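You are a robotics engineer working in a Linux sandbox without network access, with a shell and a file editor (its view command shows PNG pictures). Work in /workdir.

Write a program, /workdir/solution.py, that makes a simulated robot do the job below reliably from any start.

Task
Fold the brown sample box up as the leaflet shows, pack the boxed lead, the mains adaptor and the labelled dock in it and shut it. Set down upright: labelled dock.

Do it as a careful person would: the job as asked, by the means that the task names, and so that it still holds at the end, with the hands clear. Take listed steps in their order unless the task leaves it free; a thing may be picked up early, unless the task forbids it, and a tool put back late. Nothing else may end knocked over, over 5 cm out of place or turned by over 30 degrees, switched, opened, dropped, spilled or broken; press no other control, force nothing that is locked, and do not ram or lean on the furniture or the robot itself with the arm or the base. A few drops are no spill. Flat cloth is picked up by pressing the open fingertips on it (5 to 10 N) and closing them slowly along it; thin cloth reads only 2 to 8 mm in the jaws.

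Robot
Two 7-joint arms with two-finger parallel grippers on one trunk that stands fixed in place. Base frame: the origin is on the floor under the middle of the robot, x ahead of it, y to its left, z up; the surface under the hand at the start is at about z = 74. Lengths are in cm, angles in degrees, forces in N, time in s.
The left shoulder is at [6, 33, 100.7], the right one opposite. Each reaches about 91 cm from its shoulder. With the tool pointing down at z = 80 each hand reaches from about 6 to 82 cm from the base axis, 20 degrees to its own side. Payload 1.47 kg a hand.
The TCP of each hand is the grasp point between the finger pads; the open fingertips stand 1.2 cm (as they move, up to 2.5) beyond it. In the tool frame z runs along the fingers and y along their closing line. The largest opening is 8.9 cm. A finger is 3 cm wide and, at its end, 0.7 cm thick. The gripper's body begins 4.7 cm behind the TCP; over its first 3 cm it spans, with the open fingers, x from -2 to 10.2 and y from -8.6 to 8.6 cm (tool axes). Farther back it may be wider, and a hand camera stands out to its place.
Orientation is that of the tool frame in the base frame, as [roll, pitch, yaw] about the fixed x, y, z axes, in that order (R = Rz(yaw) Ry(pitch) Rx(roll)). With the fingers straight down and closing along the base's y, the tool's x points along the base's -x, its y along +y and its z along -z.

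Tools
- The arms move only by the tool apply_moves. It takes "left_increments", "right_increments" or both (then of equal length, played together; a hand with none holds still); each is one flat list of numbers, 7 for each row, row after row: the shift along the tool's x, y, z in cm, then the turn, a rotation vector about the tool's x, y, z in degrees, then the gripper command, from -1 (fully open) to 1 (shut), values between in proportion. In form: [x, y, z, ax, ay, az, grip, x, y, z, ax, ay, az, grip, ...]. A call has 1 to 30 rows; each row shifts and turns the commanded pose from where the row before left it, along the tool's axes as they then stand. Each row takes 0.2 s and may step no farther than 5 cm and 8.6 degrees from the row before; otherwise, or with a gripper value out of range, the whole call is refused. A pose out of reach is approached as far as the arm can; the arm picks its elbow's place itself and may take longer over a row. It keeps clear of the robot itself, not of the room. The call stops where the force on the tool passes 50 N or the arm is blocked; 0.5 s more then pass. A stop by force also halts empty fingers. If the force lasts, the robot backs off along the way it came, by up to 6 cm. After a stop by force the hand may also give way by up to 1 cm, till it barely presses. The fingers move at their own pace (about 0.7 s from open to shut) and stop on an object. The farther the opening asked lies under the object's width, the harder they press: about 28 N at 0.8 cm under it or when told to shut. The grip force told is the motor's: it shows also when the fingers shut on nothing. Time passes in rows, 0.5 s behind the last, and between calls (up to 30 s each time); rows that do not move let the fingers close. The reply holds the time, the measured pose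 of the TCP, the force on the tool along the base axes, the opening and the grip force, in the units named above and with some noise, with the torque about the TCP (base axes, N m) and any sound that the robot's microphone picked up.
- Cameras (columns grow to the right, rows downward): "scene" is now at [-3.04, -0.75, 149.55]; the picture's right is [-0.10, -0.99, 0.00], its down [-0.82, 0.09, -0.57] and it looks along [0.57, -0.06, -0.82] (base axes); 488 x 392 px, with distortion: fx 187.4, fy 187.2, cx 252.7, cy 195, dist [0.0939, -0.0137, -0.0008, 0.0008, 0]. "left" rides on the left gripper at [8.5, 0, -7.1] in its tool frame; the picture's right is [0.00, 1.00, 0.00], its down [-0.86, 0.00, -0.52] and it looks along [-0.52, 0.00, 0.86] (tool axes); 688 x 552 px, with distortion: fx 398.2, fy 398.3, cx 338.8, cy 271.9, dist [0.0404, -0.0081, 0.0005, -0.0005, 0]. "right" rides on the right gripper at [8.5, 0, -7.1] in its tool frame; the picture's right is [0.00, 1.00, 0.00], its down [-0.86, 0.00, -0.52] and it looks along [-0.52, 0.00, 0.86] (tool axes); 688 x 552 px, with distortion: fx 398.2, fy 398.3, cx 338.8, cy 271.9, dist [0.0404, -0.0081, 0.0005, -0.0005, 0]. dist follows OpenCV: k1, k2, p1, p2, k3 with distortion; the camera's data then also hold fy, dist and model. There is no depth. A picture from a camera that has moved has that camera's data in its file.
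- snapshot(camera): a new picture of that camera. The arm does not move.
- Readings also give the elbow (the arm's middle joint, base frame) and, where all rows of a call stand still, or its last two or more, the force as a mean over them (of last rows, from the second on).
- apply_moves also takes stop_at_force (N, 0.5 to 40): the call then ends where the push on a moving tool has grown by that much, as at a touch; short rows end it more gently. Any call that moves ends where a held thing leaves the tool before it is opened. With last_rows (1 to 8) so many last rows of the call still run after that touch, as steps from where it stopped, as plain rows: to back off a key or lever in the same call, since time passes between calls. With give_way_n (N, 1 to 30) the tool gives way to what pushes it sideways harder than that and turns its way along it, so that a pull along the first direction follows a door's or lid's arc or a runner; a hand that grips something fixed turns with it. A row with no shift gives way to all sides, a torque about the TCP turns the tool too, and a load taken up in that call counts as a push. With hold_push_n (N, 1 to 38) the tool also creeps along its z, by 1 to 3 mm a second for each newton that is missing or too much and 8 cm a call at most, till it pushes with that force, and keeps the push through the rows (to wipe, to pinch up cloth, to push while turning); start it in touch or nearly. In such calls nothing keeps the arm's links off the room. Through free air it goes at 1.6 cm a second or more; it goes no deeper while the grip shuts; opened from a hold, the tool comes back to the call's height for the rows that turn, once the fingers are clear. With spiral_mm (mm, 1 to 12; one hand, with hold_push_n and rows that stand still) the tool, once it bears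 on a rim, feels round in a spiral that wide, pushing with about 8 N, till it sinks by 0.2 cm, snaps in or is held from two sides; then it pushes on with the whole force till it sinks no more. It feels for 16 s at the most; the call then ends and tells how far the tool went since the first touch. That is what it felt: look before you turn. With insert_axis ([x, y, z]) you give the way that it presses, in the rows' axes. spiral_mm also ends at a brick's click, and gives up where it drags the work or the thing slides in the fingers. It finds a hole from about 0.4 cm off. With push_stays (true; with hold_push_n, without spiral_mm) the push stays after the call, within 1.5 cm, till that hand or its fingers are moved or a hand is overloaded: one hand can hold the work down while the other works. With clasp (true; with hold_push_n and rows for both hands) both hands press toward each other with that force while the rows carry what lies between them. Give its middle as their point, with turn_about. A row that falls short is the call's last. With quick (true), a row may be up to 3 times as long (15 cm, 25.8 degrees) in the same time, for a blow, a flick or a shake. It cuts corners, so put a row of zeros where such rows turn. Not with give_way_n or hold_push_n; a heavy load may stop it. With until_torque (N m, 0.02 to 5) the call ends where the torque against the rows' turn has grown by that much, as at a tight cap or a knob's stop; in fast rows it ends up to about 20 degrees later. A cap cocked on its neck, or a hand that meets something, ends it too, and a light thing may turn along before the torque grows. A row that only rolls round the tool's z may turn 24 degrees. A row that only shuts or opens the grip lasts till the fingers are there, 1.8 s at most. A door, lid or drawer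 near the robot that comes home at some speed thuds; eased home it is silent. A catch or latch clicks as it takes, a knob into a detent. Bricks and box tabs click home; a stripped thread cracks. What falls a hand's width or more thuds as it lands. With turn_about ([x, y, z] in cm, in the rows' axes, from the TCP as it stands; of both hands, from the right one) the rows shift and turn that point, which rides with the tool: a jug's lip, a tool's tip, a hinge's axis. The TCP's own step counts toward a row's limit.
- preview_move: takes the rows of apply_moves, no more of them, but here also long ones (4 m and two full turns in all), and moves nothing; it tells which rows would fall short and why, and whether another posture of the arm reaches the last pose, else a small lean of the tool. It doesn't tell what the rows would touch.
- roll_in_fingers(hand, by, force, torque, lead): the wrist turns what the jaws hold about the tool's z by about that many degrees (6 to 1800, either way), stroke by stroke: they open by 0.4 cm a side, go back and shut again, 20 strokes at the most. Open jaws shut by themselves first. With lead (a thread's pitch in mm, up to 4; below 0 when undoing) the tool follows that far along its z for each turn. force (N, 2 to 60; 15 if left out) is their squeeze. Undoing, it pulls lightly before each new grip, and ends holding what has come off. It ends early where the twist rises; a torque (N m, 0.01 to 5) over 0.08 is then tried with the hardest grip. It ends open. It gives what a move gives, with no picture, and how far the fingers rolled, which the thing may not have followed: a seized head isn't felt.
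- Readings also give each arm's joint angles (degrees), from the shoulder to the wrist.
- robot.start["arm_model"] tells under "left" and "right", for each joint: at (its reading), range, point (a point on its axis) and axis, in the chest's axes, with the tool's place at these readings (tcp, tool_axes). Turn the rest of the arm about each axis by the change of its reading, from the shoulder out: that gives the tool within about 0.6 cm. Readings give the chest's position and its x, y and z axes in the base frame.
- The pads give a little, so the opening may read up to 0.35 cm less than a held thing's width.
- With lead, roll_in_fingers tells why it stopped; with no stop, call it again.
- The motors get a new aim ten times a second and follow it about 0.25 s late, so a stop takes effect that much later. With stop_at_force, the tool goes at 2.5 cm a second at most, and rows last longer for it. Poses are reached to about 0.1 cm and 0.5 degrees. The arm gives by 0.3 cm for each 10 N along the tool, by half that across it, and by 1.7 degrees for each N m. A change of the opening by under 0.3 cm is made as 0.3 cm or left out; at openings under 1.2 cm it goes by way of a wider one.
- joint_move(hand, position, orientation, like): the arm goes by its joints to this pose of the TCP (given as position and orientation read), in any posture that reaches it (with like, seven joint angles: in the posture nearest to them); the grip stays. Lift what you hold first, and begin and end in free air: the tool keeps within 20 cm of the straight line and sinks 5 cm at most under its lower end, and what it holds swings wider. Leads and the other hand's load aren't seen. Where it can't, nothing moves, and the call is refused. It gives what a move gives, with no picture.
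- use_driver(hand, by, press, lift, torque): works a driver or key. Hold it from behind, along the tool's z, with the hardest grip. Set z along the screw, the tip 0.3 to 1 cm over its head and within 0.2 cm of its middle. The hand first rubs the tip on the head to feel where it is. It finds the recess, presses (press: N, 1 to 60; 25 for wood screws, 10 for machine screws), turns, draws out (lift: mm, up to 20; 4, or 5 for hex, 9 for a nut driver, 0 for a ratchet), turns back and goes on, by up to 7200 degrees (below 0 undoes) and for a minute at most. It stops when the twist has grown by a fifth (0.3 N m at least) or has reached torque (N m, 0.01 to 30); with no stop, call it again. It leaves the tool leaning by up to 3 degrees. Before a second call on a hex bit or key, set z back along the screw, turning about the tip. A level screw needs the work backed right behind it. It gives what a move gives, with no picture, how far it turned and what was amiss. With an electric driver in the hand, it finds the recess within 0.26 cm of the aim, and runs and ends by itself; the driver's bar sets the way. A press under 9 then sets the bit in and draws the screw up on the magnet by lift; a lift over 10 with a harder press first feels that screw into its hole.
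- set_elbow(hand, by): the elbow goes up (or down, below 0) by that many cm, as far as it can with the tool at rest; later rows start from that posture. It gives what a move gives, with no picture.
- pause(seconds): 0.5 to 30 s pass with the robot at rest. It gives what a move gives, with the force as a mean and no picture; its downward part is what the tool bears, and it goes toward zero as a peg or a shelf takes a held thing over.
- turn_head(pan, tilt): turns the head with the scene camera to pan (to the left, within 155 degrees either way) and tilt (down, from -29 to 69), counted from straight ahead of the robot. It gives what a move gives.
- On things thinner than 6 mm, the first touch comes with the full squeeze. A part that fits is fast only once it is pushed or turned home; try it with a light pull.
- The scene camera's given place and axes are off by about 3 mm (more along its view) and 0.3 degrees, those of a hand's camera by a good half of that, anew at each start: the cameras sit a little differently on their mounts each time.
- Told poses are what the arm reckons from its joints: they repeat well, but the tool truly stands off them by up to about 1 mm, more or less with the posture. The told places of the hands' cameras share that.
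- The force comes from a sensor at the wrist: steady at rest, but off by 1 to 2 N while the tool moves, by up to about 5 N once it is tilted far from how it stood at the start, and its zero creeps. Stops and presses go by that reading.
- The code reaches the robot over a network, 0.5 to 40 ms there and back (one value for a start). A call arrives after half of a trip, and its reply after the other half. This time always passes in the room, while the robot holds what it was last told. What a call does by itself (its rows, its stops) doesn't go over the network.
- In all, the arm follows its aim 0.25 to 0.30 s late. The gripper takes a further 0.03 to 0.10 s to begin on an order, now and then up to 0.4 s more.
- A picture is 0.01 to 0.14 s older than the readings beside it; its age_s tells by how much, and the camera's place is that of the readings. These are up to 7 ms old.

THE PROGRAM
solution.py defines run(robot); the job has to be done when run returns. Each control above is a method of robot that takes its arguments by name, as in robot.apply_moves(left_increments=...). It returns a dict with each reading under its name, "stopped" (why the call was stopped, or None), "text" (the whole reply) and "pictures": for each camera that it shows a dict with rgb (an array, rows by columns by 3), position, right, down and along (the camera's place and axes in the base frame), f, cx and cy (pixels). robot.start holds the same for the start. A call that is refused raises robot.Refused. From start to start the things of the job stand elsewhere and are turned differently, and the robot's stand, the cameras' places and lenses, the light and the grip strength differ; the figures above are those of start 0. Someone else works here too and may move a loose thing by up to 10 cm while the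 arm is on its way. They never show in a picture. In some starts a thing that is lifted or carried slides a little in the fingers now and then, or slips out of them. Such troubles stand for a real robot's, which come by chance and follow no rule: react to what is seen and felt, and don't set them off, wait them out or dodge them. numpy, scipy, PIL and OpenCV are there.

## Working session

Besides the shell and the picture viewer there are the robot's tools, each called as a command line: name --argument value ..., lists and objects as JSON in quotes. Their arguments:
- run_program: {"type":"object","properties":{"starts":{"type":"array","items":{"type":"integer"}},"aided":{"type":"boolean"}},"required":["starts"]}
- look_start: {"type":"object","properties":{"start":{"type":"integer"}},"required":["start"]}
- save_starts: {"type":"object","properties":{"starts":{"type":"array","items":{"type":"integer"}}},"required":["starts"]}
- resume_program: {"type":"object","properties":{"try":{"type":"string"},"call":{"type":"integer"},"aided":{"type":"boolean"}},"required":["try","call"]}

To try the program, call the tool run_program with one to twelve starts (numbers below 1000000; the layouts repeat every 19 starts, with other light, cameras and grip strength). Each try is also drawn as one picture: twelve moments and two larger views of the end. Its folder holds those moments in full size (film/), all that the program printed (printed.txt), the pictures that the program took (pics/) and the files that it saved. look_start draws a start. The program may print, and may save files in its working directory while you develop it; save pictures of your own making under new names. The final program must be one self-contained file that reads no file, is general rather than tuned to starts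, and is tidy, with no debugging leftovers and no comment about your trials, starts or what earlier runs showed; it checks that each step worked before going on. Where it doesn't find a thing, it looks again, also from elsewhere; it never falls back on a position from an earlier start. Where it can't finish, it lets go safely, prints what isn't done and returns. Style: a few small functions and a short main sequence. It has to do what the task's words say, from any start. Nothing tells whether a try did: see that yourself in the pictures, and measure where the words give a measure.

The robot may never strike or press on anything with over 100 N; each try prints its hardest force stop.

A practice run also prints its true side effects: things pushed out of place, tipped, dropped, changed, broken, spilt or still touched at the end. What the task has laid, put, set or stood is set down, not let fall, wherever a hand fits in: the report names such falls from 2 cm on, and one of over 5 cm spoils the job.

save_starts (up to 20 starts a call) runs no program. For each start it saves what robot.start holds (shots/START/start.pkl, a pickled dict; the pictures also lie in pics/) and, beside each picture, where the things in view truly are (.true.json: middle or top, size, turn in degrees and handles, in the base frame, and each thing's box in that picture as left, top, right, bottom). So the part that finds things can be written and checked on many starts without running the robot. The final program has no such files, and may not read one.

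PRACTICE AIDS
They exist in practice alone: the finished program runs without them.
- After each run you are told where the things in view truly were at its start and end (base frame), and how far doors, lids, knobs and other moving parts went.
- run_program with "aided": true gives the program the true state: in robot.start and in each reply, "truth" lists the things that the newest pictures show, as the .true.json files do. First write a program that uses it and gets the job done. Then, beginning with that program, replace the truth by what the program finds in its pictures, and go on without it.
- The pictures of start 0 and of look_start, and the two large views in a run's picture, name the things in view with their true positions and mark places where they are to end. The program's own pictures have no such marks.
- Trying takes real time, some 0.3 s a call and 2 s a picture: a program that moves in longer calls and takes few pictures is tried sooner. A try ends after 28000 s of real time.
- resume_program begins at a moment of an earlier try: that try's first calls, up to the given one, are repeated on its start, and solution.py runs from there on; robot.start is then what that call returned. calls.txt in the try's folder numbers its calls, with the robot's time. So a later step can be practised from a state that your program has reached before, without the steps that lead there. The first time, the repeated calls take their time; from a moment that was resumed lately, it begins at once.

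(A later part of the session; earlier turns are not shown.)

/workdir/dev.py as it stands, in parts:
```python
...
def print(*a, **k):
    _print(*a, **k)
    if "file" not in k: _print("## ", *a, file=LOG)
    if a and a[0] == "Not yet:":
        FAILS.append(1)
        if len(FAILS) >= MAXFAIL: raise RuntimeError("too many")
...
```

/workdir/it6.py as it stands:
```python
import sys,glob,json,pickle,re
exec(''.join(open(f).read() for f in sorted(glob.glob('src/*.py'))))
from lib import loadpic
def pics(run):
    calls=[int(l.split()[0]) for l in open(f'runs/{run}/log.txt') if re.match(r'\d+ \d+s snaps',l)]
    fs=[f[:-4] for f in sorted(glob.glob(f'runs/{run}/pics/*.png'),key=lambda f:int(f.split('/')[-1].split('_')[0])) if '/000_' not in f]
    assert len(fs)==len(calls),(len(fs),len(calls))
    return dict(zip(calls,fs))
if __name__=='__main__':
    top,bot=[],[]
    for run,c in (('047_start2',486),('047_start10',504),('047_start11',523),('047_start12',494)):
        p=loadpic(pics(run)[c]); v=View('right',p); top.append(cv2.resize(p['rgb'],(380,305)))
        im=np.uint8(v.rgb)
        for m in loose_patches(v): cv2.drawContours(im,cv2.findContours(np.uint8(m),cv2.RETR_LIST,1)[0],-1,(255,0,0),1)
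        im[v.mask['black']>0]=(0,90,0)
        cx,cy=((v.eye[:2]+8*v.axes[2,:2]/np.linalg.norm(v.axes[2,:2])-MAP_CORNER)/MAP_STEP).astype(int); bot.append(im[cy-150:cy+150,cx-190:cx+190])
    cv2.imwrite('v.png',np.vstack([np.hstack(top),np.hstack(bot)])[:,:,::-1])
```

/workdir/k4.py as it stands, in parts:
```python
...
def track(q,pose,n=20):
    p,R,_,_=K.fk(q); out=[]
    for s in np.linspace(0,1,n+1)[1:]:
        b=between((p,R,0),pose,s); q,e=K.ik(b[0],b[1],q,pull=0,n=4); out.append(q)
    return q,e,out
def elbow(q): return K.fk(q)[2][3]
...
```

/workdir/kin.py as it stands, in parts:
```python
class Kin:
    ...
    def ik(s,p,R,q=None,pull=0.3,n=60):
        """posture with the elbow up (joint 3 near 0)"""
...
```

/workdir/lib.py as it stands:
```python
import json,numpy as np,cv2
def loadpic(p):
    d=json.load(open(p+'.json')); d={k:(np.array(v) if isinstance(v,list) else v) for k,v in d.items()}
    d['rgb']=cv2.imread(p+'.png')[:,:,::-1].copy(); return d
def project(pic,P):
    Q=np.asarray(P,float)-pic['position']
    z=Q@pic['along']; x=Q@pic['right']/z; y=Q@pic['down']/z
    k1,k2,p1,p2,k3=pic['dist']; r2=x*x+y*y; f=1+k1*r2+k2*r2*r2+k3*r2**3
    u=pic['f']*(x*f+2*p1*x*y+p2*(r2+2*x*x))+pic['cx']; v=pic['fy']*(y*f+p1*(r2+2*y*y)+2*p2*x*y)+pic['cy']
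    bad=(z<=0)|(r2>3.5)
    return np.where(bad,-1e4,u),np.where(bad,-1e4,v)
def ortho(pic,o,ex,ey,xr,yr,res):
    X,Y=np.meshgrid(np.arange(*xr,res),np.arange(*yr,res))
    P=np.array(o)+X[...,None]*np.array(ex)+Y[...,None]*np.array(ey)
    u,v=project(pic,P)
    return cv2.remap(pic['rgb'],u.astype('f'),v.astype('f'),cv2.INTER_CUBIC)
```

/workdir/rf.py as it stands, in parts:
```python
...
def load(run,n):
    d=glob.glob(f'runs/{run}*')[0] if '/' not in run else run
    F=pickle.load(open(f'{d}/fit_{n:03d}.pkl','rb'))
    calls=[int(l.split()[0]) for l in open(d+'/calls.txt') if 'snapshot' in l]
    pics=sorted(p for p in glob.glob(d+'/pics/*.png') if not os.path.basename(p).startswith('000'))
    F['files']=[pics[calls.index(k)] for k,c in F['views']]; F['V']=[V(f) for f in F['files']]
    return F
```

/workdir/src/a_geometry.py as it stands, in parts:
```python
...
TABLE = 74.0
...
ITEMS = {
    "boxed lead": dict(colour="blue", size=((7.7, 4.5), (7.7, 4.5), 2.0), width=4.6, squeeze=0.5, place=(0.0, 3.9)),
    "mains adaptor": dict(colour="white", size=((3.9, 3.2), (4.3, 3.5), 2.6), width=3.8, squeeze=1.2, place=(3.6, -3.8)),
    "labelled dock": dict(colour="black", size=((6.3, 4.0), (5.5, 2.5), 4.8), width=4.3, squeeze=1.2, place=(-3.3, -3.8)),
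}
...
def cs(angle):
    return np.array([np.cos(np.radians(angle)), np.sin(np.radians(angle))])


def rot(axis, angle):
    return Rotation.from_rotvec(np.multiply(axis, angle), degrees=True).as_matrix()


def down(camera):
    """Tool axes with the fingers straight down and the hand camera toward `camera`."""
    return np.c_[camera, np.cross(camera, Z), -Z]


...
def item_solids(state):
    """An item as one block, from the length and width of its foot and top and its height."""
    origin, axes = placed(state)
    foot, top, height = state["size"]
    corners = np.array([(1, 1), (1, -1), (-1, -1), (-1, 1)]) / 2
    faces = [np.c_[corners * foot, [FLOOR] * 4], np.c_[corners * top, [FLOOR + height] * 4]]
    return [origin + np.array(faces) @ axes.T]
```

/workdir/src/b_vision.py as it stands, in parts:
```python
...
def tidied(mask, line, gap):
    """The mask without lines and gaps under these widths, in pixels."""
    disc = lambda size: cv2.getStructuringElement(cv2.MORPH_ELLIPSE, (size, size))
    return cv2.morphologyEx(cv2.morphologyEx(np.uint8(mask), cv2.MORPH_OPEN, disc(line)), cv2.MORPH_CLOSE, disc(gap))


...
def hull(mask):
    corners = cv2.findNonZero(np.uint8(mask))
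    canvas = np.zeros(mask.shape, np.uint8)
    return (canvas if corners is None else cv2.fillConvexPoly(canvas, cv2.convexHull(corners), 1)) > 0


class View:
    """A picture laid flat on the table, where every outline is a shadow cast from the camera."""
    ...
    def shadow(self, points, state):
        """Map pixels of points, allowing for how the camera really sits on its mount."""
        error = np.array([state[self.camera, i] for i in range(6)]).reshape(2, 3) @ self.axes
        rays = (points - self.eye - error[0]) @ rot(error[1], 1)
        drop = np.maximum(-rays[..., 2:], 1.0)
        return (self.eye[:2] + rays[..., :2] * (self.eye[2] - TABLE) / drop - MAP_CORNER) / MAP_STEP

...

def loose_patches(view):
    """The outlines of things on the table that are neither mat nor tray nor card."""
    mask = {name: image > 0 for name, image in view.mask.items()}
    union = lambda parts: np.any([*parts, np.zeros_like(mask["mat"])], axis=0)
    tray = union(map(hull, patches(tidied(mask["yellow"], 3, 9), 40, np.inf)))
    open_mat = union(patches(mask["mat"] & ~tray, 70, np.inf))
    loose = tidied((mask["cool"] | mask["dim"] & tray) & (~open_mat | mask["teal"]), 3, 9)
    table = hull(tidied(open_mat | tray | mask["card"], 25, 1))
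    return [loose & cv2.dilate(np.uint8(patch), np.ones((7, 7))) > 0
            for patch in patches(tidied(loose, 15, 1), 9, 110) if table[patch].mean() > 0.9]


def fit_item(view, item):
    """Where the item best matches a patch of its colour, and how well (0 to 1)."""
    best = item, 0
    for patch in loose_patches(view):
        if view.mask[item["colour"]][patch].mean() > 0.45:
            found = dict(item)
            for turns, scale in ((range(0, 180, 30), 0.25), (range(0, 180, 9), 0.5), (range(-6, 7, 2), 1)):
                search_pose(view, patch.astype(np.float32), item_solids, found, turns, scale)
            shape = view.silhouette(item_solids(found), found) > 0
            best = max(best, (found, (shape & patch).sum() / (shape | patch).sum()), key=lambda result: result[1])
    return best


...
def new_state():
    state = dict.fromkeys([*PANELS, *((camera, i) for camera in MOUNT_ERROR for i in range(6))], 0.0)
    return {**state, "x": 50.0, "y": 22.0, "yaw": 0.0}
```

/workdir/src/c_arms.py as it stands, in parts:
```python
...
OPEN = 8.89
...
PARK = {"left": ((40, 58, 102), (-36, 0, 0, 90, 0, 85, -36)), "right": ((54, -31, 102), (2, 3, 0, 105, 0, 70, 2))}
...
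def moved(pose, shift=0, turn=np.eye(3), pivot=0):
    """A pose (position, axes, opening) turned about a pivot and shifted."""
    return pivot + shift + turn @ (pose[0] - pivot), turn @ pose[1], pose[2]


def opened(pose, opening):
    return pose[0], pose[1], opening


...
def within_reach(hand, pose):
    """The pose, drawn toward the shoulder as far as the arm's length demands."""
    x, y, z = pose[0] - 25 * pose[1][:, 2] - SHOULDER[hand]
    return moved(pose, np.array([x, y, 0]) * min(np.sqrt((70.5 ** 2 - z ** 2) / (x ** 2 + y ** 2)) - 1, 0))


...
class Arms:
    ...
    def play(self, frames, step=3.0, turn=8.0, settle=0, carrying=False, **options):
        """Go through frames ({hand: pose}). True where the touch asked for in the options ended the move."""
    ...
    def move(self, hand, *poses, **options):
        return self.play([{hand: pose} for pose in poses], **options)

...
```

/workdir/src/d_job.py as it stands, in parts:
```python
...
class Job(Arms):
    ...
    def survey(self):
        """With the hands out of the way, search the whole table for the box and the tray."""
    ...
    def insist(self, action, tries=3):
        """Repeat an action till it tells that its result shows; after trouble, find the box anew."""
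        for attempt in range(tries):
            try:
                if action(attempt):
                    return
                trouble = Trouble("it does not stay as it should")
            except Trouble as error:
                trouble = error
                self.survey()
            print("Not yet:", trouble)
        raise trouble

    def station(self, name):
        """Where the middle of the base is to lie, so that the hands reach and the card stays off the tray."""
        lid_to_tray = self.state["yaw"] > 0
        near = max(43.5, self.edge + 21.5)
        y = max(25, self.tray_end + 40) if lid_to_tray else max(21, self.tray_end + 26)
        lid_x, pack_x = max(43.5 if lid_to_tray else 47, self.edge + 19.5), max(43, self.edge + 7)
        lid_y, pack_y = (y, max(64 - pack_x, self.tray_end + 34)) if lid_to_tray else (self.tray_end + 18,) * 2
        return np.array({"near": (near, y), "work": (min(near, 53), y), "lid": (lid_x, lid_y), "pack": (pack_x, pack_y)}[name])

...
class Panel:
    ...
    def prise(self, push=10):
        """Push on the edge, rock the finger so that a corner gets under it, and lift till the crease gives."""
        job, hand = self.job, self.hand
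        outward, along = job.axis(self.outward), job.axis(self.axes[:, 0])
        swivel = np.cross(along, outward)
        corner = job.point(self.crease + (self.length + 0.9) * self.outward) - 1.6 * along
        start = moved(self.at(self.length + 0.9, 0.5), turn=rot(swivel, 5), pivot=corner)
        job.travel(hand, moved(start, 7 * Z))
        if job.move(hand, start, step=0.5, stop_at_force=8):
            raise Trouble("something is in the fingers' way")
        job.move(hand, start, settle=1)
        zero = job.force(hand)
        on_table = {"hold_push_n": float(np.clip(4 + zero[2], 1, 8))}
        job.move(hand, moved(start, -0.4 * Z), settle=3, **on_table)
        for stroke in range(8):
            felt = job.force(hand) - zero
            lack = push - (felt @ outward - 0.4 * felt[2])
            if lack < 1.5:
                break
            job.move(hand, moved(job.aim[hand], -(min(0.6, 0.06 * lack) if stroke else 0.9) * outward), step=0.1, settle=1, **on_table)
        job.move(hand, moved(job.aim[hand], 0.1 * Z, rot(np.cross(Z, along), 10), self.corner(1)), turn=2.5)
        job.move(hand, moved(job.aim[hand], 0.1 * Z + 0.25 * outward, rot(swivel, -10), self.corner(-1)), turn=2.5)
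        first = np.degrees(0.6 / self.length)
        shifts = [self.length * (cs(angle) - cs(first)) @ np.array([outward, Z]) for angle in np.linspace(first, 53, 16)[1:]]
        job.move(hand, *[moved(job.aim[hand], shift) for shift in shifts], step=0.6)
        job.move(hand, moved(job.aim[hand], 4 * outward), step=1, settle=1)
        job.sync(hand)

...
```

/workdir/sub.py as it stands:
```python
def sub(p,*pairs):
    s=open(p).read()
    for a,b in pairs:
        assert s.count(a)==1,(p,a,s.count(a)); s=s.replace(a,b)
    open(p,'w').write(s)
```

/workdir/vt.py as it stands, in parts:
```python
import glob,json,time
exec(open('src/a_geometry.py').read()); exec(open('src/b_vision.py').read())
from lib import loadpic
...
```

```bash
cd /workdir && for s in 1 2 3 4 5 7 10 11 12; do echo "--- $s"; grep -n "roll_inner\|seat_wall" runs/047_start$s/log.txt | grep -v travel | sed -e 's/  */ /g; s/\[ /[/g; s/ \]/]/g; s/apply //; s/roll_inner_wall<roll<fold_front//' | cut -d: -f2- | cut -c1-170 | head -14; done
```

```text
--- 1
--- 2
212 496s  l[47.8 37. 81.4] F[0. 0.3 0.2] w8.8/0 
213 502s  l[47.8 33.9 82.4] F[0.4 2.4 -0.8] w5.8/1 {fr=87 to=59 s+=89 e++=89 s-=86 e+-=89} 
214 509s  l[47.9 34.2 79.4] F[-2.2 -2.4 7.7] w2.1/6 {fr=89 to=97 in=65 s+=90 s-=90} 
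215 511s  l[48.1 34.1 79.] F[-11.6 -0.1 13.1] w2.4/13 
216 512s  l[48.1 34.1 79.] F[-14.2 -5.5 19.5] w2.3/25 {to=94 in=68 box[48.1 26.4 74.1 179. 0.]} 
217 515s  l[48.2 34.2 78.9] F[-18.1 -7.2 35.2] w2.3/25 {in=70} 
218 516s  l[48.3 34.1 78.7] F[-17.1 -7.3 37.9] w2.3/26 {to=92 in=71} 
219 518s  l[48.4 34.1 78.5] F[-16. -7.2 39.3] w2.4/28 {in=72} 
220 519s  l[48.5 34.1 78.4] F[-14.9 -8.7 40.8] w2.4/28 {to=91 in=73} 
221 520s  l[48.6 34.1 78.1] F[-13.6 -8.3 40.9] w2.4/28 {in=74} 
222 522s  l[48.7 34.1 77.9] F[-11.9 -7.6 41.] w2.4/28 {to=88 in=77} 
223 523s  l[48.9 34.1 77.5] F[-8.4 -7.1 37.1] w2.2/24 {to=82 in=86} 
224 524s  l[48.9 34.2 77.5] F[-10.2 -8.4 43.4] w2.2/23 
225 526s  l[48.9 34.2 77.5] F[-1.1 0.2 2.7] w2.2/22 {to=80 in=88} STOP stopped in row 3 (left hand): the force on the tool passed its limit at 54 N (the readings are from
--- 3
227 531s  l[52. 37.5 81.3] F[0.5 -0.2 -0.6] w8.8/0 
228 537s  l[52.1 34.4 82.4] F[1.1 1.8 -1.8] w5.8/1 {fr=87 to=59 s+=89 e++=89 s-=86 e+-=89} 
229 544s  l[52.2 34.7 79.4] F[-1.1 -1.1 7.3] w2.1/9 {fr=89 to=97 in=65 s+=90 s-=90} 
230 546s  l[52.4 34.6 79.1] F[-11. -1.4 12.6] w2.4/13 {box[52.9 26.9 74.1 -178. 0.]} 
231 547s  l[52.4 34.6 79.1] F[-12.2 -5.2 16.6] w2.3/25 {to=94 in=69} 
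232 550s  l[52.5 34.6 79.1] F[-17.5 -4.6 31.4] w2.2/24 {in=70} 
233 551s  l[52.5 34.7 79.] F[-18.9 -4.8 35.] w2.3/25 {to=92} 
234 552s  l[52.7 34.7 78.8] F[-18.1 -6.2 36.8] w2.3/26 {in=72} 
235 554s  l[52.8 34.7 78.6] F[-17.5 -6.3 38.8] w2.3/27 {to=91} 
236 555s  l[52.9 34.6 78.4] F[-16.5 -6.2 40.3] w2.4/27 {in=74} 
237 557s  l[53. 34.6 78.2] F[-15.2 -5.9 41.4] w2.4/28 {to=89 in=75} 
238 558s  l[53.1 34.6 78.] F[-13.8 -6.8 41.3] w2.4/28 {in=76} 
239 559s  l[53.2 34.7 77.7] F[-10.9 -6. 40.4] w2.3/26 {to=83 in=84} 
240 561s  l[53.2 34.7 77.6] F[-11.1 -5. 43.9] w2.2/24 {in=85} 
--- 4
--- 5
197 456s  l[45.2 37.1 81.3] F[1.6 -0.5 -0.6] w8.8/0 
198 462s  l[45.2 34. 82.3] F[0.2 1.1 -0.2] w5.8/1 {fr=87 to=48 in=35 e++=89 s-=87 e+-=89} 
199 469s  l[45.1 34.4 79.] F[-0.2 -2.6 0.4] w2.0/4 {fr=89 to=84 in=83 s-=89} STOP stopped in row 29 (left hand): the held thing left the tool; the commanded pose is now t
200 470s  l[45.2 34.4 79.2] F[-1.5 -0.1 -0.2] w1.9/3 
201 473s  l[45.8 34.5 78.9] F[-4.5 0.9 0.6] w2.0/5 {to=82 in=85} 
202 474s  l[45.8 34.6 78.9] F[-7. -1.7 8.9] w1.7/17 {to=75 in=96 box[45.2 26.4 74.1 178. 0.]} 
203 477s  l[46. 34.7 78.5] F[-6.5 -1.7 18.7] w1.6/15 {to=74 in=99} 
204 478s  l[46.1 34.7 78.2] F[-4.9 -2. 17.7] w1.6/14 {to=72 in=101} 
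205 479s  l[46.2 34.7 77.9] F[-2.6 -0.7 16.1] w1.4/13 {to=71 in=104} 
206 481s  l[46.2 34.7 77.7] F[-2.9 -0.4 17.8] w1.4/12 {in=105} 
207 482s  l[46.2 34.7 77.6] F[-5.2 -0.9 26.3] w1.4/12 
208 483s  l[46.2 34.7 77.6] F[-6.6 -0.9 32.9] w1.4/12 
209 485s  l[46.2 34.8 77.5] F[-7.5 -1.1 40.4] w1.2/28 {in=107} 
210 486s  l[46.2 34.8 77.5] F[-7.9 0.5 44.] w1.2/28 
--- 7
228 526s  l[53.4 38.9 81.3] F[0.3 -0.7 0.7] w8.8/0 
229 532s  l[53.5 35.8 82.3] F[-1.6 0.9 1.7] w5.9/1 {fr=87 to=60 e++=89 s-=86 e+-=89} 
230 538s  l[53.5 36.1 79.4] F[-1.7 -1.6 7.6] w2.1/8 {fr=89 to=97 in=65 s-=90} 
231 541s  l[53.7 36. 79.] F[-14.9 -0.2 14.3] w2.4/12 {box[54. 28.3 74.1 180. 0.]} 
232 542s  l[53.7 36.1 79.] F[-16.3 -4.5 19.1] w2.3/24 {to=94 in=69} 
233 544s  l[53.8 36.1 79.] F[-21.4 -5.7 34.5] w2.2/24 {in=70} 
234 546s  l[53.8 36.1 79.] F[-22.6 -6.1 38.] w2.3/25 {to=93} 
235 547s  l[54. 36.1 78.8] F[-21.9 -5.9 40.3] w2.3/26 {in=71} 
236 549s  l[54.1 36.1 78.6] F[-21.1 -7. 42.] w2.3/26 {to=91} 
237 550s  l[54.1 36. 78.5] F[-20. -7.1 43.6] w2.3/27 {in=73} 
238 551s  l[54.2 36. 78.3] F[-19.4 -6.6 45.2] w2.4/27 {to=90 in=74} 
239 553s  l[54.3 36. 78.1] F[-17.5 -6.9 45.5] w2.4/28 {in=76} 
240 554s  l[54.5 36. 77.8] F[-16.3 -7.4 45.9] w2.4/28 {to=88 in=77} 
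241 555s  l[54.6 36. 77.6] F[-14.8 -6.7 45.9] w2.4/27 {to=85 in=82} 
--- 10
270 626s  r[55.4 11.1 81.4] F[0. -0.9 0.3] w8.8/0 
271 632s  r[55.2 14.2 82.4] F[-0.6 -1.7 1.] w5.8/1 {fr=88 to=41 in=39 s+=85 e++=89 e+-=89} 
272 638s  r[55.4 13.9 79.7] F[-1.8 -2.1 8.9] w2.2/7 {to=59 in=102 s+=87} 
273 640s  r[55.9 13.8 78.6] F[-3.2 -1.1 0.3] w2.0/3 {fr=89 to=63 in=106} 
274 642s  r[55.9 13.4 78.5] F[-3.6 -1.9 2.3] w1.0/3 {to=65 in=114 s+=88} 
275 644s  r[56.1 13.3 78.] F[1. 0.8 -0.1] w0.9/2 STOP stopped in row 6 (right hand): the held thing left the tool; the commanded pose is now the measured one 
276 645s  r[56.1 13.4 78.] F[-0.5 -1.6 3.2] w0.9/3 
277 646s  r[56.2 13.4 77.7] F[-0.7 -2.3 4.7] w0.9/3 
278 648s  r[56.2 13.4 77.7] F[-3.5 -4.6 9.4] w1.0/3 
279 649s  r[56.2 13.4 77.7] F[-4.6 -5.7 12.2] w1.0/4 {to=67 in=112} 
280 650s  r[56.2 13.4 77.7] F[-4.5 -6.3 15.9] w1.0/4 {to=69 in=110} 
281 652s  r[56.2 13.4 77.6] F[-5.9 -7. 19.9] w1.0/4 {to=71 in=108 s-=88} 
282 653s  r[56.2 13.4 77.6] F[-8.8 -10.5 25.5] w0.9/16 {to=73 in=107} 
283 655s  r[56.2 13.4 77.6] F[-10.7 -12.4 29.9] w0.9/16 
--- 11
269 614s  l[55.4 36.4 81.4] F[0.8 -0.2 -0.3] w8.8/0 
270 620s  l[55.4 33.2 82.4] F[0.4 1. -0.2] w5.8/1 {fr=87 to=61 e++=89 s-=86 e+-=89} 
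271 626s  l[55.5 33.5 79.5] F[-2. -2.7 9.1] w2.1/9 {fr=89 to=97 in=65 s+=90 s-=90} 
272 629s  l[55.6 33.5 79.3] F[-15. -0.9 15.8] w2.3/14 {box[55.9 25.8 74.1 179. 0.]} 
273 630s  l[55.6 33.5 79.3] F[-16.2 -4. 19.8] w2.2/26 {to=94 in=68} 
274 632s  l[55.6 33.5 79.3] F[-22.2 -4.6 35.9] w2.2/25 {in=69} 
275 634s  l[55.7 33.5 79.2] F[-24.7 -4.8 39.9] w2.2/25 {to=93} 
276 635s  l[55.8 33.5 79.1] F[-0.3 1.2 2.8] w2.1/24 {to=90 in=74} STOP stopped in row 4 (left hand): the force on the tool passed its limit at 50 N (the readings are from
293 671s  l[56.3 37. 81.4] F[0.9 -0.2 0.] w8.8/0 
294 677s  l[56.2 33.9 82.3] F[1. 1.6 -0.8] w5.8/1 {fr=86 to=55 e++=89 s-=86 e+-=89} 
295 684s  l[56.3 34.2 79.] F[2.2 -0.6 -0.9] w1.9/2 {fr=89 to=80 in=88 s-=88} STOP stopped in row 29 (left hand): the held thing left the tool; the commanded pose is now t
296 685s  l[56.3 34.2 79.] F[-0.6 -0.3 -0.4] w1.9/2 
297 687s  l[57. 34.2 78.9] F[-4.1 1.8 3.1] w1.9/5 {to=81} 
298 689s  l[57. 34.4 78.9] F[-6.3 -0.2 7.3] w1.6/16 {to=74 in=97} 
--- 12
226 533s  l[47.7 37.3 81.2] F[0.2 -0.1 -0.4] w8.8/0 
227 539s  l[47.7 34.2 82.4] F[-0.1 1.2 -0.3] w5.8/1 {fr=86 to=58 s+=89 e++=89 s-=86 e+-=89} 
228 545s  l[47.8 34.5 79.4] F[-2.5 -2.3 7.6] w2.0/7 {fr=89 to=96 in=65 s+=90 s-=90} 
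229 548s  l[48. 34.3 79.] F[-12.5 -1.2 11.9] w2.3/11 {box[48.2 26.7 74.1 -180. 0.]} 
230 549s  l[48.1 34.4 79.1] F[-13.8 -6.1 17.1] w2.3/26 {to=94 in=68} 
231 551s  l[48.1 34.4 79.1] F[-19.4 -7.8 34.8] w2.2/24 {in=70} 
232 553s  l[48.1 34.4 79.] F[-20.8 -8.2 40.3] w2.2/25 {to=92} 
233 554s  l[48.3 34.4 78.8] F[-20.4 -8.1 42.4] w2.3/26 {in=71} 
234 555s  l[48.4 34.4 78.6] F[-19.3 -8.1 45.] w2.2/23 {to=88 in=77} STOP stopped in row 4 (left hand): the force on the tool passed its limit at 50 N (the readings are fr
251 592s  l[48.5 38. 81.4] F[0.1 0. -0.6] w8.8/0 
252 598s  l[48.5 34.8 82.4] F[0.5 2.1 -1.] w5.8/1 {fr=86 s+=89 e++=89 s-=86 e+-=89} 
253 604s  l[48.5 35.1 79.4] F[-0.6 -0.3 5.3] w1.9/3 {fr=89 to=86 in=79 s-=89} 
254 606s  l[48.9 35. 78.8] F[-8.1 0.2 6.5] w2.1/7 {box[48.9 27.3 74.1 180. 0.]} 
255 608s  l[48.9 35.1 78.8] F[-8.6 -3.3 12.] w1.9/21 {to=82 in=86} 
```

```bash
cd /workdir && python3 it6.py && cat it2.py
```

```text
exec(open('vt.py').read())
import pickle,sys
cases=pickle.load(open('cases.pkl','rb')); st0=new_state(); ims=[]; TT=[]; E={}
for f,T in cases:
    v=V(f); seen=v.rgb.max(2)>3
    for k in T:
        s={**st0,'x':50,'y':-30,'yaw':0,**ITEMS[k]}
        x,y,yaw=T[k]; yaw+=90*(k[0]=='l'); t={**s,'x':x,'y':y,'yaw':yaw}
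        m=v.silhouette(item_solids(t),t)>0; vis=m.any() and seen[m].all()
        t0=time.time(); s,sc=fit_item(v,s); TT.append(time.time()-t0); e=np.array([s['x']-x,s['y']-y,(s['yaw']-yaw+90)%180-90])
        ok=np.hypot(*e[:2])<0.7 and abs(e[2])<7
        if ok: E.setdefault(k,[]).append([sc,*e])
        if (vis and (not ok or sc<0.72)) or (not vis and sc>0.5 and not ok):
            print(f[:-4][-28:],k,'vis' if vis else 'NOTVIS',round(sc,2),e.round(1))
            im=np.clip(v.rgb*1.3,0,255).astype(np.uint8)
            for q,c in((t,(0,255,0)),(s,(255,0,0))):
                cv2.drawContours(im,cv2.findContours(v.silhouette(item_solids(q),q),0,1)[0],-1,c,1)
            c=v.shadow(np.array([*([x,y] if vis else [s['x'],s['y']]),76.]),s).astype(int); c=np.clip(c,90,[640,1040]); ims.append(im[c[1]-90:c[1]+90,c[0]-90:c[0]+90].transpose(1,0,2)[::-1,::-1])
for k,a in E.items(): a=np.array(a); print(k,len(a),'score min/med',a[:,0].min().round(2),np.median(a[:,0]).round(2),'rms',np.sqrt((a[:,1:]**2).mean(0)),'max',abs(a[:,1:]).max(0))
if ims: tile(ims,7)
print(np.mean(TT),max(TT))
```

View /workdir/v.png

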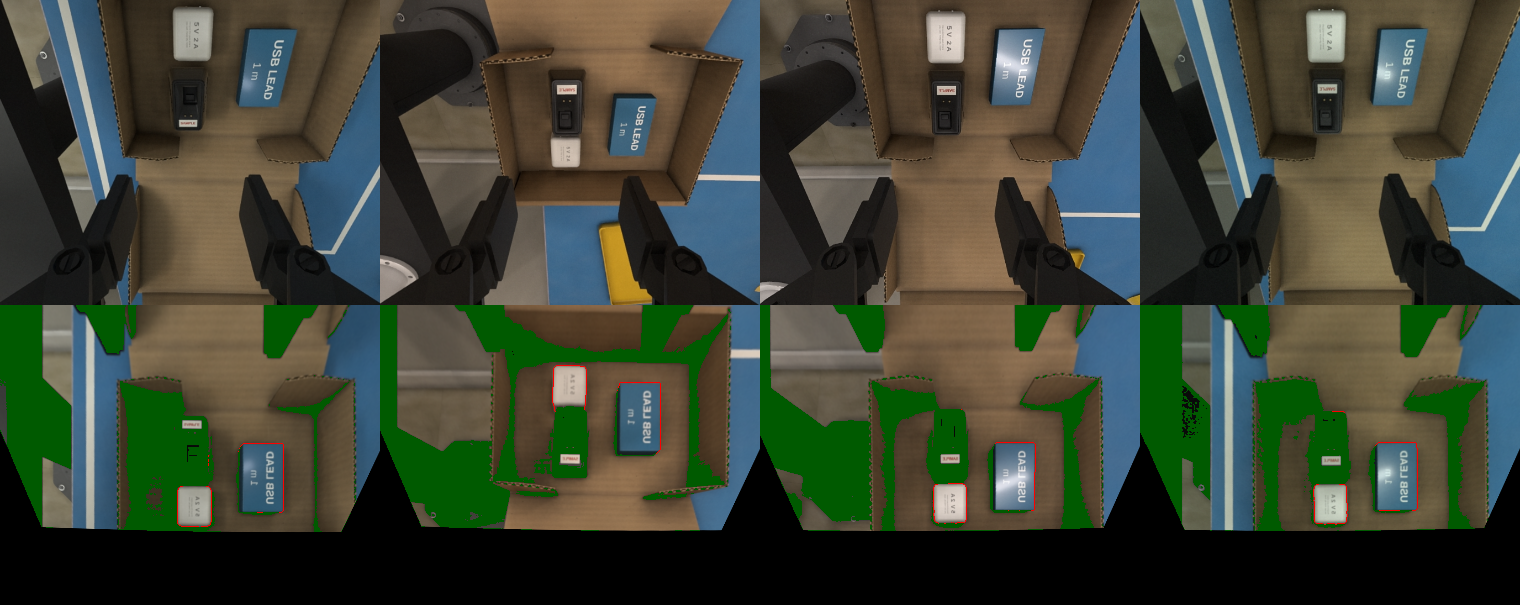

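```bash
cd /workdir && cat > ed.py <<'EOF'
from sub import sub
sub('src/d_job.py',
('''        job.move(hand, moved(start, -0.4 * Z), settle=3, **on_table)
''','''        job.move(hand, moved(start, -0.4 * Z), step=0.15, settle=1)
        job.move(hand, job.aim[hand], settle=3, **on_table)
'''),
('''                trouble = error
                self.survey()
''','''                trouble = error
                self.survey()
                self.play([{hand: opened(self.aim[hand], OPEN) for hand in PARK}], settle=3)
'''),
("near = max(43.5, self.edge + 21.5)","near = max(45.5, self.edge + 21.5)"))
sub('src/b_vision.py',
('''def loose_patches(view):
    """The outlines of things on the table that are neither mat nor tray nor card."""''',
'''def loose_patches(view, without):
    """The outlines of things on the table that are neither mat nor tray nor card, nor mainly of the colour `without`."""'''),
('''    table = hull(tidied(open_mat''','''    loose[tidied(tidied(mask[without] & loose, 1, 7), 21, 1) > 0] = 0
    table = hull(tidied(open_mat'''),
("    for patch in loose_patches(view):","    for patch in loose_patches(view, \"white\" if item[\"colour\"] == \"black\" else \"black\"):"))
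EOF
python3 ed.py && cat > it7.py <<'EOF'
exec(open('it6.py').read().split("if __name__")[0])
st0=new_state()
for run,c in (('047_start2',486),('047_start10',504),('047_start11',523),('047_start12',494)):
    p=loadpic(pics(run)[c]); v=View('right',p)
    for k,it in ITEMS.items():
        s,sc=fit_item(v,{**st0,**it,'x':45,'y':10,'yaw':0})
        top=item_solids(s)[0][1]; m=np.zeros(v.mask['white'].shape,np.uint8); cv2.fillConvexPoly(m,np.int32(v.shadow(top,s)),1)
        print(run,k,round(sc,2),np.round([s['x'],s['y'],s['yaw']],1),'white on top',v.mask['white'][m>0].mean().round(2))
EOF
python3 it7.py; python3 it2.py
```

```text
047_start2 boxed lead 0.94 [47.4 21.4 90. ] white on top 0.0
047_start2 mains adaptor 0.87 [39.5 24.8 92. ] white on top 0.94
047_start2 labelled dock 0.87 [39.4 18.5 88. ] white on top 0.12
047_start10 boxed lead 0.98 [51.   1.6 90. ] white on top 0.0
047_start10 mains adaptor 0.84 [  42.8   -2.  -180. ] white on top 0.81
047_start10 labelled dock 0.86 [42.9  3.9 92. ] white on top 0.14
047_start11 boxed lead 0.98 [51.4 16.6 90. ] white on top 0.01
047_start11 mains adaptor 0.94 [44.  19.8 90. ] white on top 0.94
047_start11 labelled dock 0.81 [44.1 12.5 88. ] white on top 0.04
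047_start12 boxed lead 0.97 [47.  20.9 90. ] white on top 0.0
047_start12 mains adaptor 0.61 [39.4 24.1 90. ] white on top 0.97
047_start12 labelled dock 0.86 [39.5 17.6 88. ] white on top 0.11
shots/0/pics/000_r labelled dock vis 0.84 [0.3 0.4 9. ]
shots/8/pics/000_r boxed lead NOTVIS 0.69 [ 0.9 -0.2  0. ]
shots/8/pics/000_r mains adaptor NOTVIS 0.81 [  0.4  -0.4 -87. ]
shots/9/pics/000_r labelled dock NOTVIS 0.73 [ 0.3 -0.3 -7. ]
shots/10/pics/000_r mains adaptor vis 0.75 [ 0.3  0.1 73. ]
shots/11/pics/000_r boxed lead vis 0.68 [-0.7 -0.1 -3. ]
shots/11/pics/000_r labelled dock vis 0.95 [ 0.2 -0.4 -7. ]
shots/15/pics/000_r labelled dock vis 0 [-13.2   5.1  80. ]
shots/17/pics/000_r boxed lead vis 0.53 [  0.4   1.9 -90. ]
ns/043_start0/pics/508_right mains adaptor NOTVIS 0.72 [  0.  -1. -74.]
boxed lead 33 score min/med 0.84 0.9 rms [0.21 0.13 0.8 ] max [0.65 0.35 3.  ]
mains adaptor 28 score min/med 0.77 0.9 rms [0.16 0.14 2.14] max [0.33 0.33 5.  ]
labelled dock 14 score min/med 0.79 0.93 rms [0.2  0.15 2.19] max [0.43 0.32 4.  ]
0.22826277312412058 0.5775742530822754
```

```bash
cd /workdir && cat > k5.py <<'EOF'
exec(open('k4.py').read().split("if __name__")[0])
WALL={i:-49 for i in range(19)}; WALL.update({i:-54 for i in (0,1,2,4,8,17)}); WALL[3]=-60
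for I in range(19):
    T={t['name']:t for f in('scene','right') for t in json.load(open(f'shots/{I}/pics/000_{f}.true.json'))['things']}
    tray=np.mean([T[k]['centre'][:2] for k in ITEMS],0); out=[]
    for k in ITEMS:
        t=T[k]; it={**ITEMS[k],'x':t['centre'][0],'y':t['centre'][1],'yaw':t['yaw']+90*(k=='labelled dock')}
        cam=(it['yaw']+30)%180-30
        q,e=K.ik(np.array([42,-26,102.]),down(Y),np.radians([-45,-33,45,129,23,77,-100]),pull=0)
        worst=9; emax=0; j6=[]
        g=lambda h:(np.array([it['x'],it['y'],TABLE+h+2.2]),down(np.r_[cs(cam),0]),0)
        for pose in ((np.array([*tray,102]),rot(X,20)@down(Y),0),moved(g(17),9*Z),g(17),g(.65),g(10),(np.array([45,15,86.]),down(Y),0)):
            pose=within_reach('right',pose)
            q,e,qs=track(q,pose); emax=max(emax,e); worst=min(worst,*[elbow(x)[1]-13.5-WALL[I] for x in qs]); j6+=[np.degrees(x[5]) for x in qs]
        out.append(f"({it['x']:.0f},{it['y']:.0f},{cam:4.0f}) clr {worst:4.1f} e{emax:.1f} j6>{min(j6):.0f}")
    print(I,*out,sep=' | ')
print(np.degrees(K.lim).T)
EOF
python3 k5.py
```

```text
0 | (50,-39, -23) clr -2.7 e0.0 j6>34 | (54,-32, -28) clr -1.5 e0.0 j6>38 | (57,-24,  69) clr  1.7 e0.0 j6>41
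1 | (56,-25, 128) clr  1.4 e0.0 j6>40 | (49,-30, 123) clr  1.7 e0.0 j6>32 | (42,-34,  40) clr -2.2 e0.0 j6>27
2 | (61,-31,  86) clr -0.5 e0.0 j6>44 | (53,-30,  81) clr  0.3 e0.0 j6>36 | (44,-29,  -2) clr  7.6 e0.0 j6>34
3 | (42,-42, 121) clr  9.0 e0.0 j6>25 | (49,-38, 116) clr  6.5 e0.0 j6>31 | (56,-34,  33) clr  5.0 e0.0 j6>39
4 | (46,-40,  36) clr -1.0 e0.0 j6>30 | (42,-33,  31) clr  9.0 e0.0 j6>28 | (37,-26, 128) clr  9.0 e0.0 j6>23
5 | (48,-22, -30) clr  9.0 e0.0 j6>52 | (44,-30, 145) clr -0.3 e0.0 j6>26 | (39,-37,  62) clr  1.9 e0.0 j6>23
6 | (56,-34,  24) clr -6.3 e0.0 j6>39 | (53,-26,  19) clr -5.0 e0.0 j6>38 | (50,-18, 116) clr -1.8 e0.0 j6>36
7 | (60,-33,  39) clr -5.7 e0.0 j6>42 | (55,-27,  34) clr -4.2 e0.0 j6>39 | (50,-20, 131) clr -2.1 e0.0 j6>36
8 | (29,-27,   2) clr  9.0 e0.0 j6>78 | (29,-35,  -3) clr  9.0 e0.0 j6>63 | (29,-44,  94) clr  9.0 e0.0 j6>23
9 | (42,-24,  56) clr  9.0 e0.0 j6>33 | (36,-20,  51) clr  9.0 e0.0 j6>49 | (29,-15, 148) clr  9.0 e0.0 j6>30
10 | (58,-38,  13) clr -6.6 e0.0 j6>40 | (57,-30,   8) clr -4.6 e0.0 j6>39 | (55,-22, 105) clr -2.9 e0.0 j6>40
11 | (66,-38,   5) clr -6.5 e0.0 j6>48 | (65,-30,   0) clr -6.5 e0.0 j6>47 | (65,-22,  97) clr -6.5 e0.0 j6>52
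12 | (40,-38, -20) clr  9.0 e0.0 j6>36 | (43,-30, -25) clr  9.0 e0.0 j6>48 | (46,-22,  72) clr  4.9 e0.0 j6>33
13 | (54,-23, 123) clr -3.1 e0.0 j6>39 | (47,-27, 118) clr -2.6 e0.0 j6>31 | (40,-32,  35) clr  7.9 e0.0 j6>28
14 | (56,-33,  24) clr -6.1 e0.0 j6>39 | (53,-25,  19) clr -4.7 e0.0 j6>38 | (50,-17, 116) clr -1.5 e0.0 j6>37
15 | (62,-18,   8) clr -5.1 e0.0 j6>46 | (62,-27,   3) clr -5.1 e0.0 j6>45 | (63,-35, 100) clr -7.8 e0.0 j6>48
16 | (50,-21, -20) clr  7.9 e0.0 j6>47 | (47,-28, -25) clr  7.9 e0.0 j6>43 | (44,-36,  72) clr -3.2 e0.0 j6>27
17 | (56,-36,  70) clr -1.4 e0.0 j6>39 | (49,-33,  65) clr  0.2 e0.0 j6>32 | (41,-30, -18) clr  9.0 e0.0 j6>43
18 | (56,-32,  54) clr -6.0 e0.0 j6>39 | (49,-27,  49) clr -5.2 e0.0 j6>35 | (42,-22, 146) clr -0.3 e0.0 j6>28
[[-175. -116. -175.   19. -175.  -95. -175.]
 [ 175.  118.  175.  181.  175.  178.  175.]]
```

```bash
cd /workdir && for s in 5 7 8 10 11 12; do echo "--- $s"; grep "locate\|sight" runs/047_start$s/log.txt | grep " e\[" | grep -v joint | sed -e 's/  */ /g; s/\[ /[/g; s/ \]/]/g; s/apply //; s/travel<sight<[a-z_]* //' | cut -c1-190 | head -8; done
```

```text
--- 5
384 856s r[44. -28.4 102.] F[-0.1 -0.4 0.4] w8.9/0 q[-20 -37 24 145 18 51 -7] e[-6.3 -26.1 126.9] 
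386 859s r[47.8 -22.4 93.2] F[-0.3 -0.6 0.1] w6.7/0 q[-32 -7 44 128 6 57 40] e[8. -29.9 130.2] 
399 889s r[46.7 20.9 93.8] F[-0.6 -0.7 0.3] w6.0/0 q[31 55 50 52 -39 86 -21] e[26.3 -16.3 114.7] 
403 896s r[44. -28.7 102.1] F[0. -0.6 0.8] w8.9/0 q[4 -34 3 145 -1 49 8] e[-6. -33.6 128.] 
405 898s r[43.6 -29.8 93.5] F[-0.2 -0.5 0.1] w5.9/0 q[-3 -16 8 139 2 57 35] e[3.2 -32.1 130.3] 
418 929s r[39.2 24.4 94.] F[-0.3 -0.5 0.6] w5.2/0 q[43 46 30 60 -22 80 -19] e[21.8 -14.5 117.9] 
422 936s r[44.1 -28.6 102.] F[-0.3 -0.3 0.4] w8.9/0 q[5 -34 3 145 -1 48 8] e[-5.9 -33.7 128.] 
424 939s r[40.1 -35.1 101.9] F[-0.4 -0.6 0.3] w6.4/0 q[10 -31 -12 138 -4 68 -48] e[-4.5 -35.9 128.4] STOP stopped in row 9 (right hand): the arm was blocked (forearm on something outside); t
--- 7
440 978s r[54.2 -25. 102.] F[0.3 -0.3 -0.5] w8.9/0 q[-4 -12 14 128 -1 44 10] e[4.9 -31.6 130.4] 
442 981s r[59.9 -33.1 93.3] F[0.2 -0.5 -0.4] w6.7/0 q[-7 15 7 104 -2 61 -38] e[18.5 -33.8 127.7] 
455 1012s r[47.1 21. 93.9] F[0.2 -0. -0.4] w6.0/0 q[41 50 24 51 -18 82 -30] e[23.7 -14.6 116.] 
459 1017s r[54.3 -24.9 102.] F[0. 0.1 -0.5] w8.9/0 q[4 -12 6 127 -4 45 13] e[5.1 -32.5 130.4] 
461 1019s r[55. -26.4 93.4] F[0.1 -0.1 -0.6] w5.9/0 q[6 7 2 114 -1 59 -26] e[14.5 -32. 129.2] 
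474 1050s r[39.3 24.5 94.] F[0.2 -0.5 -0.3] w5.2/0 q[47 45 23 59 -17 79 -22] e[20.9 -13.8 117.9] 
478 1057s r[54.2 -25.1 102.] F[0.1 -0.1 -0.5] w8.8/0 q[7 -12 3 127 -4 45 13] e[5.1 -32.8 130.5] 
480 1060s r[49.6 -19.6 93.4] F[0.3 -0.3 -0.5] w6.4/0 q[7 0 10 123 0 58 64] e[10.9 -31.5 130.] 
--- 8
431 990s r[29.6 -36.9 102.] F[-0.2 -0.8 0.1] w8.9/0 q[-9 -71 -3 161 1 70 -11] e[-19.6 -29. 115.4] 
433 992s r[29.1 -26.9 93.4] F[0.2 0. 0.2] w6.7/0 q[-2 -50 16 160 13 68 1] e[-13. -30.7 123.5] 
446 1023s r[47.1 20.8 93.8] F[0.5 0.2 0.4] w5.9/0 q[37 51 34 52 -26 83 -27] e[24.7 -15.5 115.8] 
450 1029s r[29.6 -36.8 102.1] F[-0.8 -0.7 0.4] w8.9/0 q[-3 -71 -6 161 -4 70 -6] e[-20. -32.1 115.1] 
452 1032s r[29.2 -35. 93.5] F[0.3 0.3 0.3] w5.9/0 q[-2 -50 -2 161 -2 68 -1] e[-13. -32.5 123.6] 
465 1063s r[39.4 24.4 94.] F[0.5 0.1 0.2] w5.2/0 q[45 46 27 59 -19 80 -22] e[21.4 -14.1 117.8] 
469 1069s r[29.7 -37. 102.1] F[0.3 -0.6 0.1] w8.9/0 q[-4 -70 -7 161 -4 70 -6] e[-19.9 -32. 115.4] 
471 1073s r[29.2 -41.6 102.] F[0.5 -0.5 -0.1] w6.9/0 q[12 -59 -25 149 -17 81 -65] e[-15.7 -39.7 120.] STOP stopped in row 10 (right hand): the arm was blocked (forearm on something outside);
--- 10
456 1025s r[56.5 -29.7 102.] F[0. 0.3 0.3] w8.9/0 q[3 -9 1 124 -2 45 5] e[6.8 -32.8 130.5] 
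458 1027s r[58.3 -38.4 93.3] F[0.4 0. 0.3] w6.7/0 q[-2 12 -4 108 1 60 -20] e[17.3 -33.8 128.2] 
469 1052s r[50.9 1.6 93.9] F[-0. 0. 0.7] w6.0/0 q[20 21 21 96 -8 65 -48] e[19.5 -26.1 126.3] 
473 1056s r[56.3 -29.5 102.] F[0.2 0.2 0.6] w8.9/0 q[2 -9 2 124 -1 45 5] e[6.8 -32.8 130.5] 
475 1059s r[56.6 -30. 93.4] F[0.2 0.2 0.5] w6.0/0 q[2 9 1 112 0 60 -6] e[15.7 -32.5 128.8] 
486 1082s r[42.9 -1.9 93.9] F[0.2 0. 0.6] w5.2/0 q[17 4 24 117 -2 59 -50] e[12.1 -28.9 129.6] 
490 1087s r[56.4 -29.6 102.] F[0.4 -0.1 0.5] w8.9/0 q[-1 -9 5 124 -1 45 5] e[6.7 -32.5 130.5] 
492 1092s r[54.8 -21.9 93.4] F[0.2 0. 0.6] w6.3/0 q[7 8 6 113 -1 59 -93] e[15. -31.3 129.] 
--- 11
469 1048s r[65.7 -28.8 102.] F[0.6 -0.4 -0.1] w8.9/0 q[1 9 3 104 -3 48 6] e[15.8 -32.5 128.8] 
471 1051s r[65.3 -38.4 93.3] F[-0.8 -0.8 -0.2] w6.7/0 q[-6 26 0 88 0 66 -10] e[23.4 -34.7 124.8] 
484 1082s r[51.7 16.5 94.] F[-0.3 -1. 0.2] w6.0/0 q[37 48 21 54 -16 81 -36] e[24.9 -16.6 116.8] 
488 1087s r[65.9 -28.7 102.] F[0. -0.6 -0.2] w8.8/0 q[4 9 0 104 -3 47 6] e[15.8 -32.2 128.8] 
490 1089s r[65.2 -30.1 93.4] F[-0.3 -0.6 -0.4] w5.9/0 q[3 25 0 89 0 66 3] e[23.2 -32.2 125.] 
503 1121s r[44. 20.2 93.9] F[-0.3 -0.9 0.1] w5.2/0 q[40 42 24 65 -16 77 -27] e[22.3 -16.5 119.3] 
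507 1127s r[65.8 -29.1 102.] F[0.3 -0.6 0.] w8.9/0 q[4 9 1 104 -2 47 6] e[15.8 -32.3 128.8] 
509 1132s r[64.6 -22.3 93.3] F[-0.3 -0.7 0.1] w6.4/0 q[0 27 13 88 -6 67 -84] e[23.7 -31.8 124.6] 
--- 12
440 999s r[41.9 -29.8 102.1] F[0.6 -0.3 -0.7] w8.9/0 q[-18 -42 20 148 17 52 -8] e[-8.5 -26.4 125.8] 
442 1001s r[39.5 -37.7 93.4] F[0.7 -0.4 -0.5] w6.7/0 q[-30 -25 21 145 10 59 4] e[0. -27.3 129.3] 
455 1033s r[47. 20.7 94.] F[0.7 -0.6 -0.5] w5.9/0 q[33 52 42 53 -32 84 -24] e[25.6 -16.1 115.5] 
459 1040s r[41.9 -29.9 101.9] F[0.9 0.1 -0.7] w8.9/0 q[4 -39 2 148 -1 51 6] e[-8.3 -33.7 126.8] 
461 1042s r[42.7 -30.4 93.3] F[0.8 -0.1 -0.1] w5.9/0 q[-3 -18 6 141 2 57 27] e[2.2 -32.2 130.2] 
474 1074s r[39.3 24.1 93.8] F[0.9 -0.3 -0.2] w5.2/0 q[43 45 30 61 -21 78 -20] e[21.7 -14.8 118.3] 
478 1081s r[42.1 -29.8 101.9] F[0.6 -0.1 -0.5] w8.8/0 q[4 -39 2 149 -1 50 6] e[-8.3 -33.7 126.8] 
480 1084s r[45.8 -22.5 93.3] F[1. -0.2 -0.6] w6.4/0 q[22 -9 -8 133 -1 56 -59] e[6.7 -33.4 130.5] 
```

```bash
cd /workdir && cat > k5.py <<'EOF'
exec(open('k4.py').read().split("if __name__")[0])
WALL={i:-49 for i in range(19)}; WALL.update({i:-54 for i in (0,1,2,4,8,17)}); WALL[3]=-60
like=np.radians(eval(sys.argv[1])); lo=int(sys.argv[2]); first=eval(sys.argv[3]); V=len(sys.argv)>4
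allc=[]
for I in range(19):
    T={t['name']:t for f in('scene','right') for t in json.load(open(f'shots/{I}/pics/000_{f}.true.json'))['things']}
    tray=np.mean([T[k]['centre'][:2] for k in ITEMS],0); out=[]
    for k in ITEMS:
        t=T[k]; it={**ITEMS[k],'x':t['centre'][0],'y':t['centre'][1],'yaw':t['yaw']+90*(k=='labelled dock')}
        cam=(it['yaw']-lo)%180+lo
        q,e=K.ik(np.array([*tray,102.]),first,like,pull=0); q0=q
        worst=99; emax=0; j6=[]; j7=[]
        g=lambda h:(np.array([it['x'],it['y'],TABLE+h+2.2]),down(np.r_[cs(cam),0]),0)
        for pose in (moved(g(17),9*Z),g(17),g(.65),g(10),(np.array([45,15,86.]),down(Y),0)):
            pose=within_reach('right',pose)
            q,e,qs=track(q,pose,10); emax=max(emax,e); worst=min(worst,*[elbow(x)[1]-13.2-WALL[I] for x in qs]); j6+=[np.degrees(x[5]) for x in qs]; j7+=[abs(np.degrees(x[6])) for x in qs]
        out.append(f"({it['x']:.0f},{it['y']:.0f},{cam:4.0f}) clr {worst:4.1f} e{emax:.1f} j6>{min(j6):.0f} j7<{max(j7):.0f}"); allc.append((worst,min(j6),emax))
    if V: print(I,np.degrees(q0).round(0),*out,sep=' | ')
a=np.array(allc); print(np.sort(a[:,0])[:6],a[:,1].min(),a[:,2].max())
EOF
for l in "[-35,-20,45,125,15,55,10]" "[-50,-20,65,125,15,55,10]" "[-60,30,75,115,-25,65,30]" "[-40,30,60,115,-25,65,30]"; do python3 k5.py "$l" -65 "rot(Y,-20)@down(X)"; done
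```

```text
[-9.6 -8.3 -5.9 -5.5 -5.2 -4.9] 22.717547864124327 0.001571325732576819
[-14.1 -11.4  -8.4  -8.3  -8.1  -7.4] 22.74130357397752 0.4783070889324991
[-22.  -21.8 -20.7 -16.9 -16.8 -16.7] 22.280116064835088 0.01853142215956748
[-13.8 -11.3  -9.4  -8.3  -8.   -8. ] 22.41852279192697 0.26582359050324106
```

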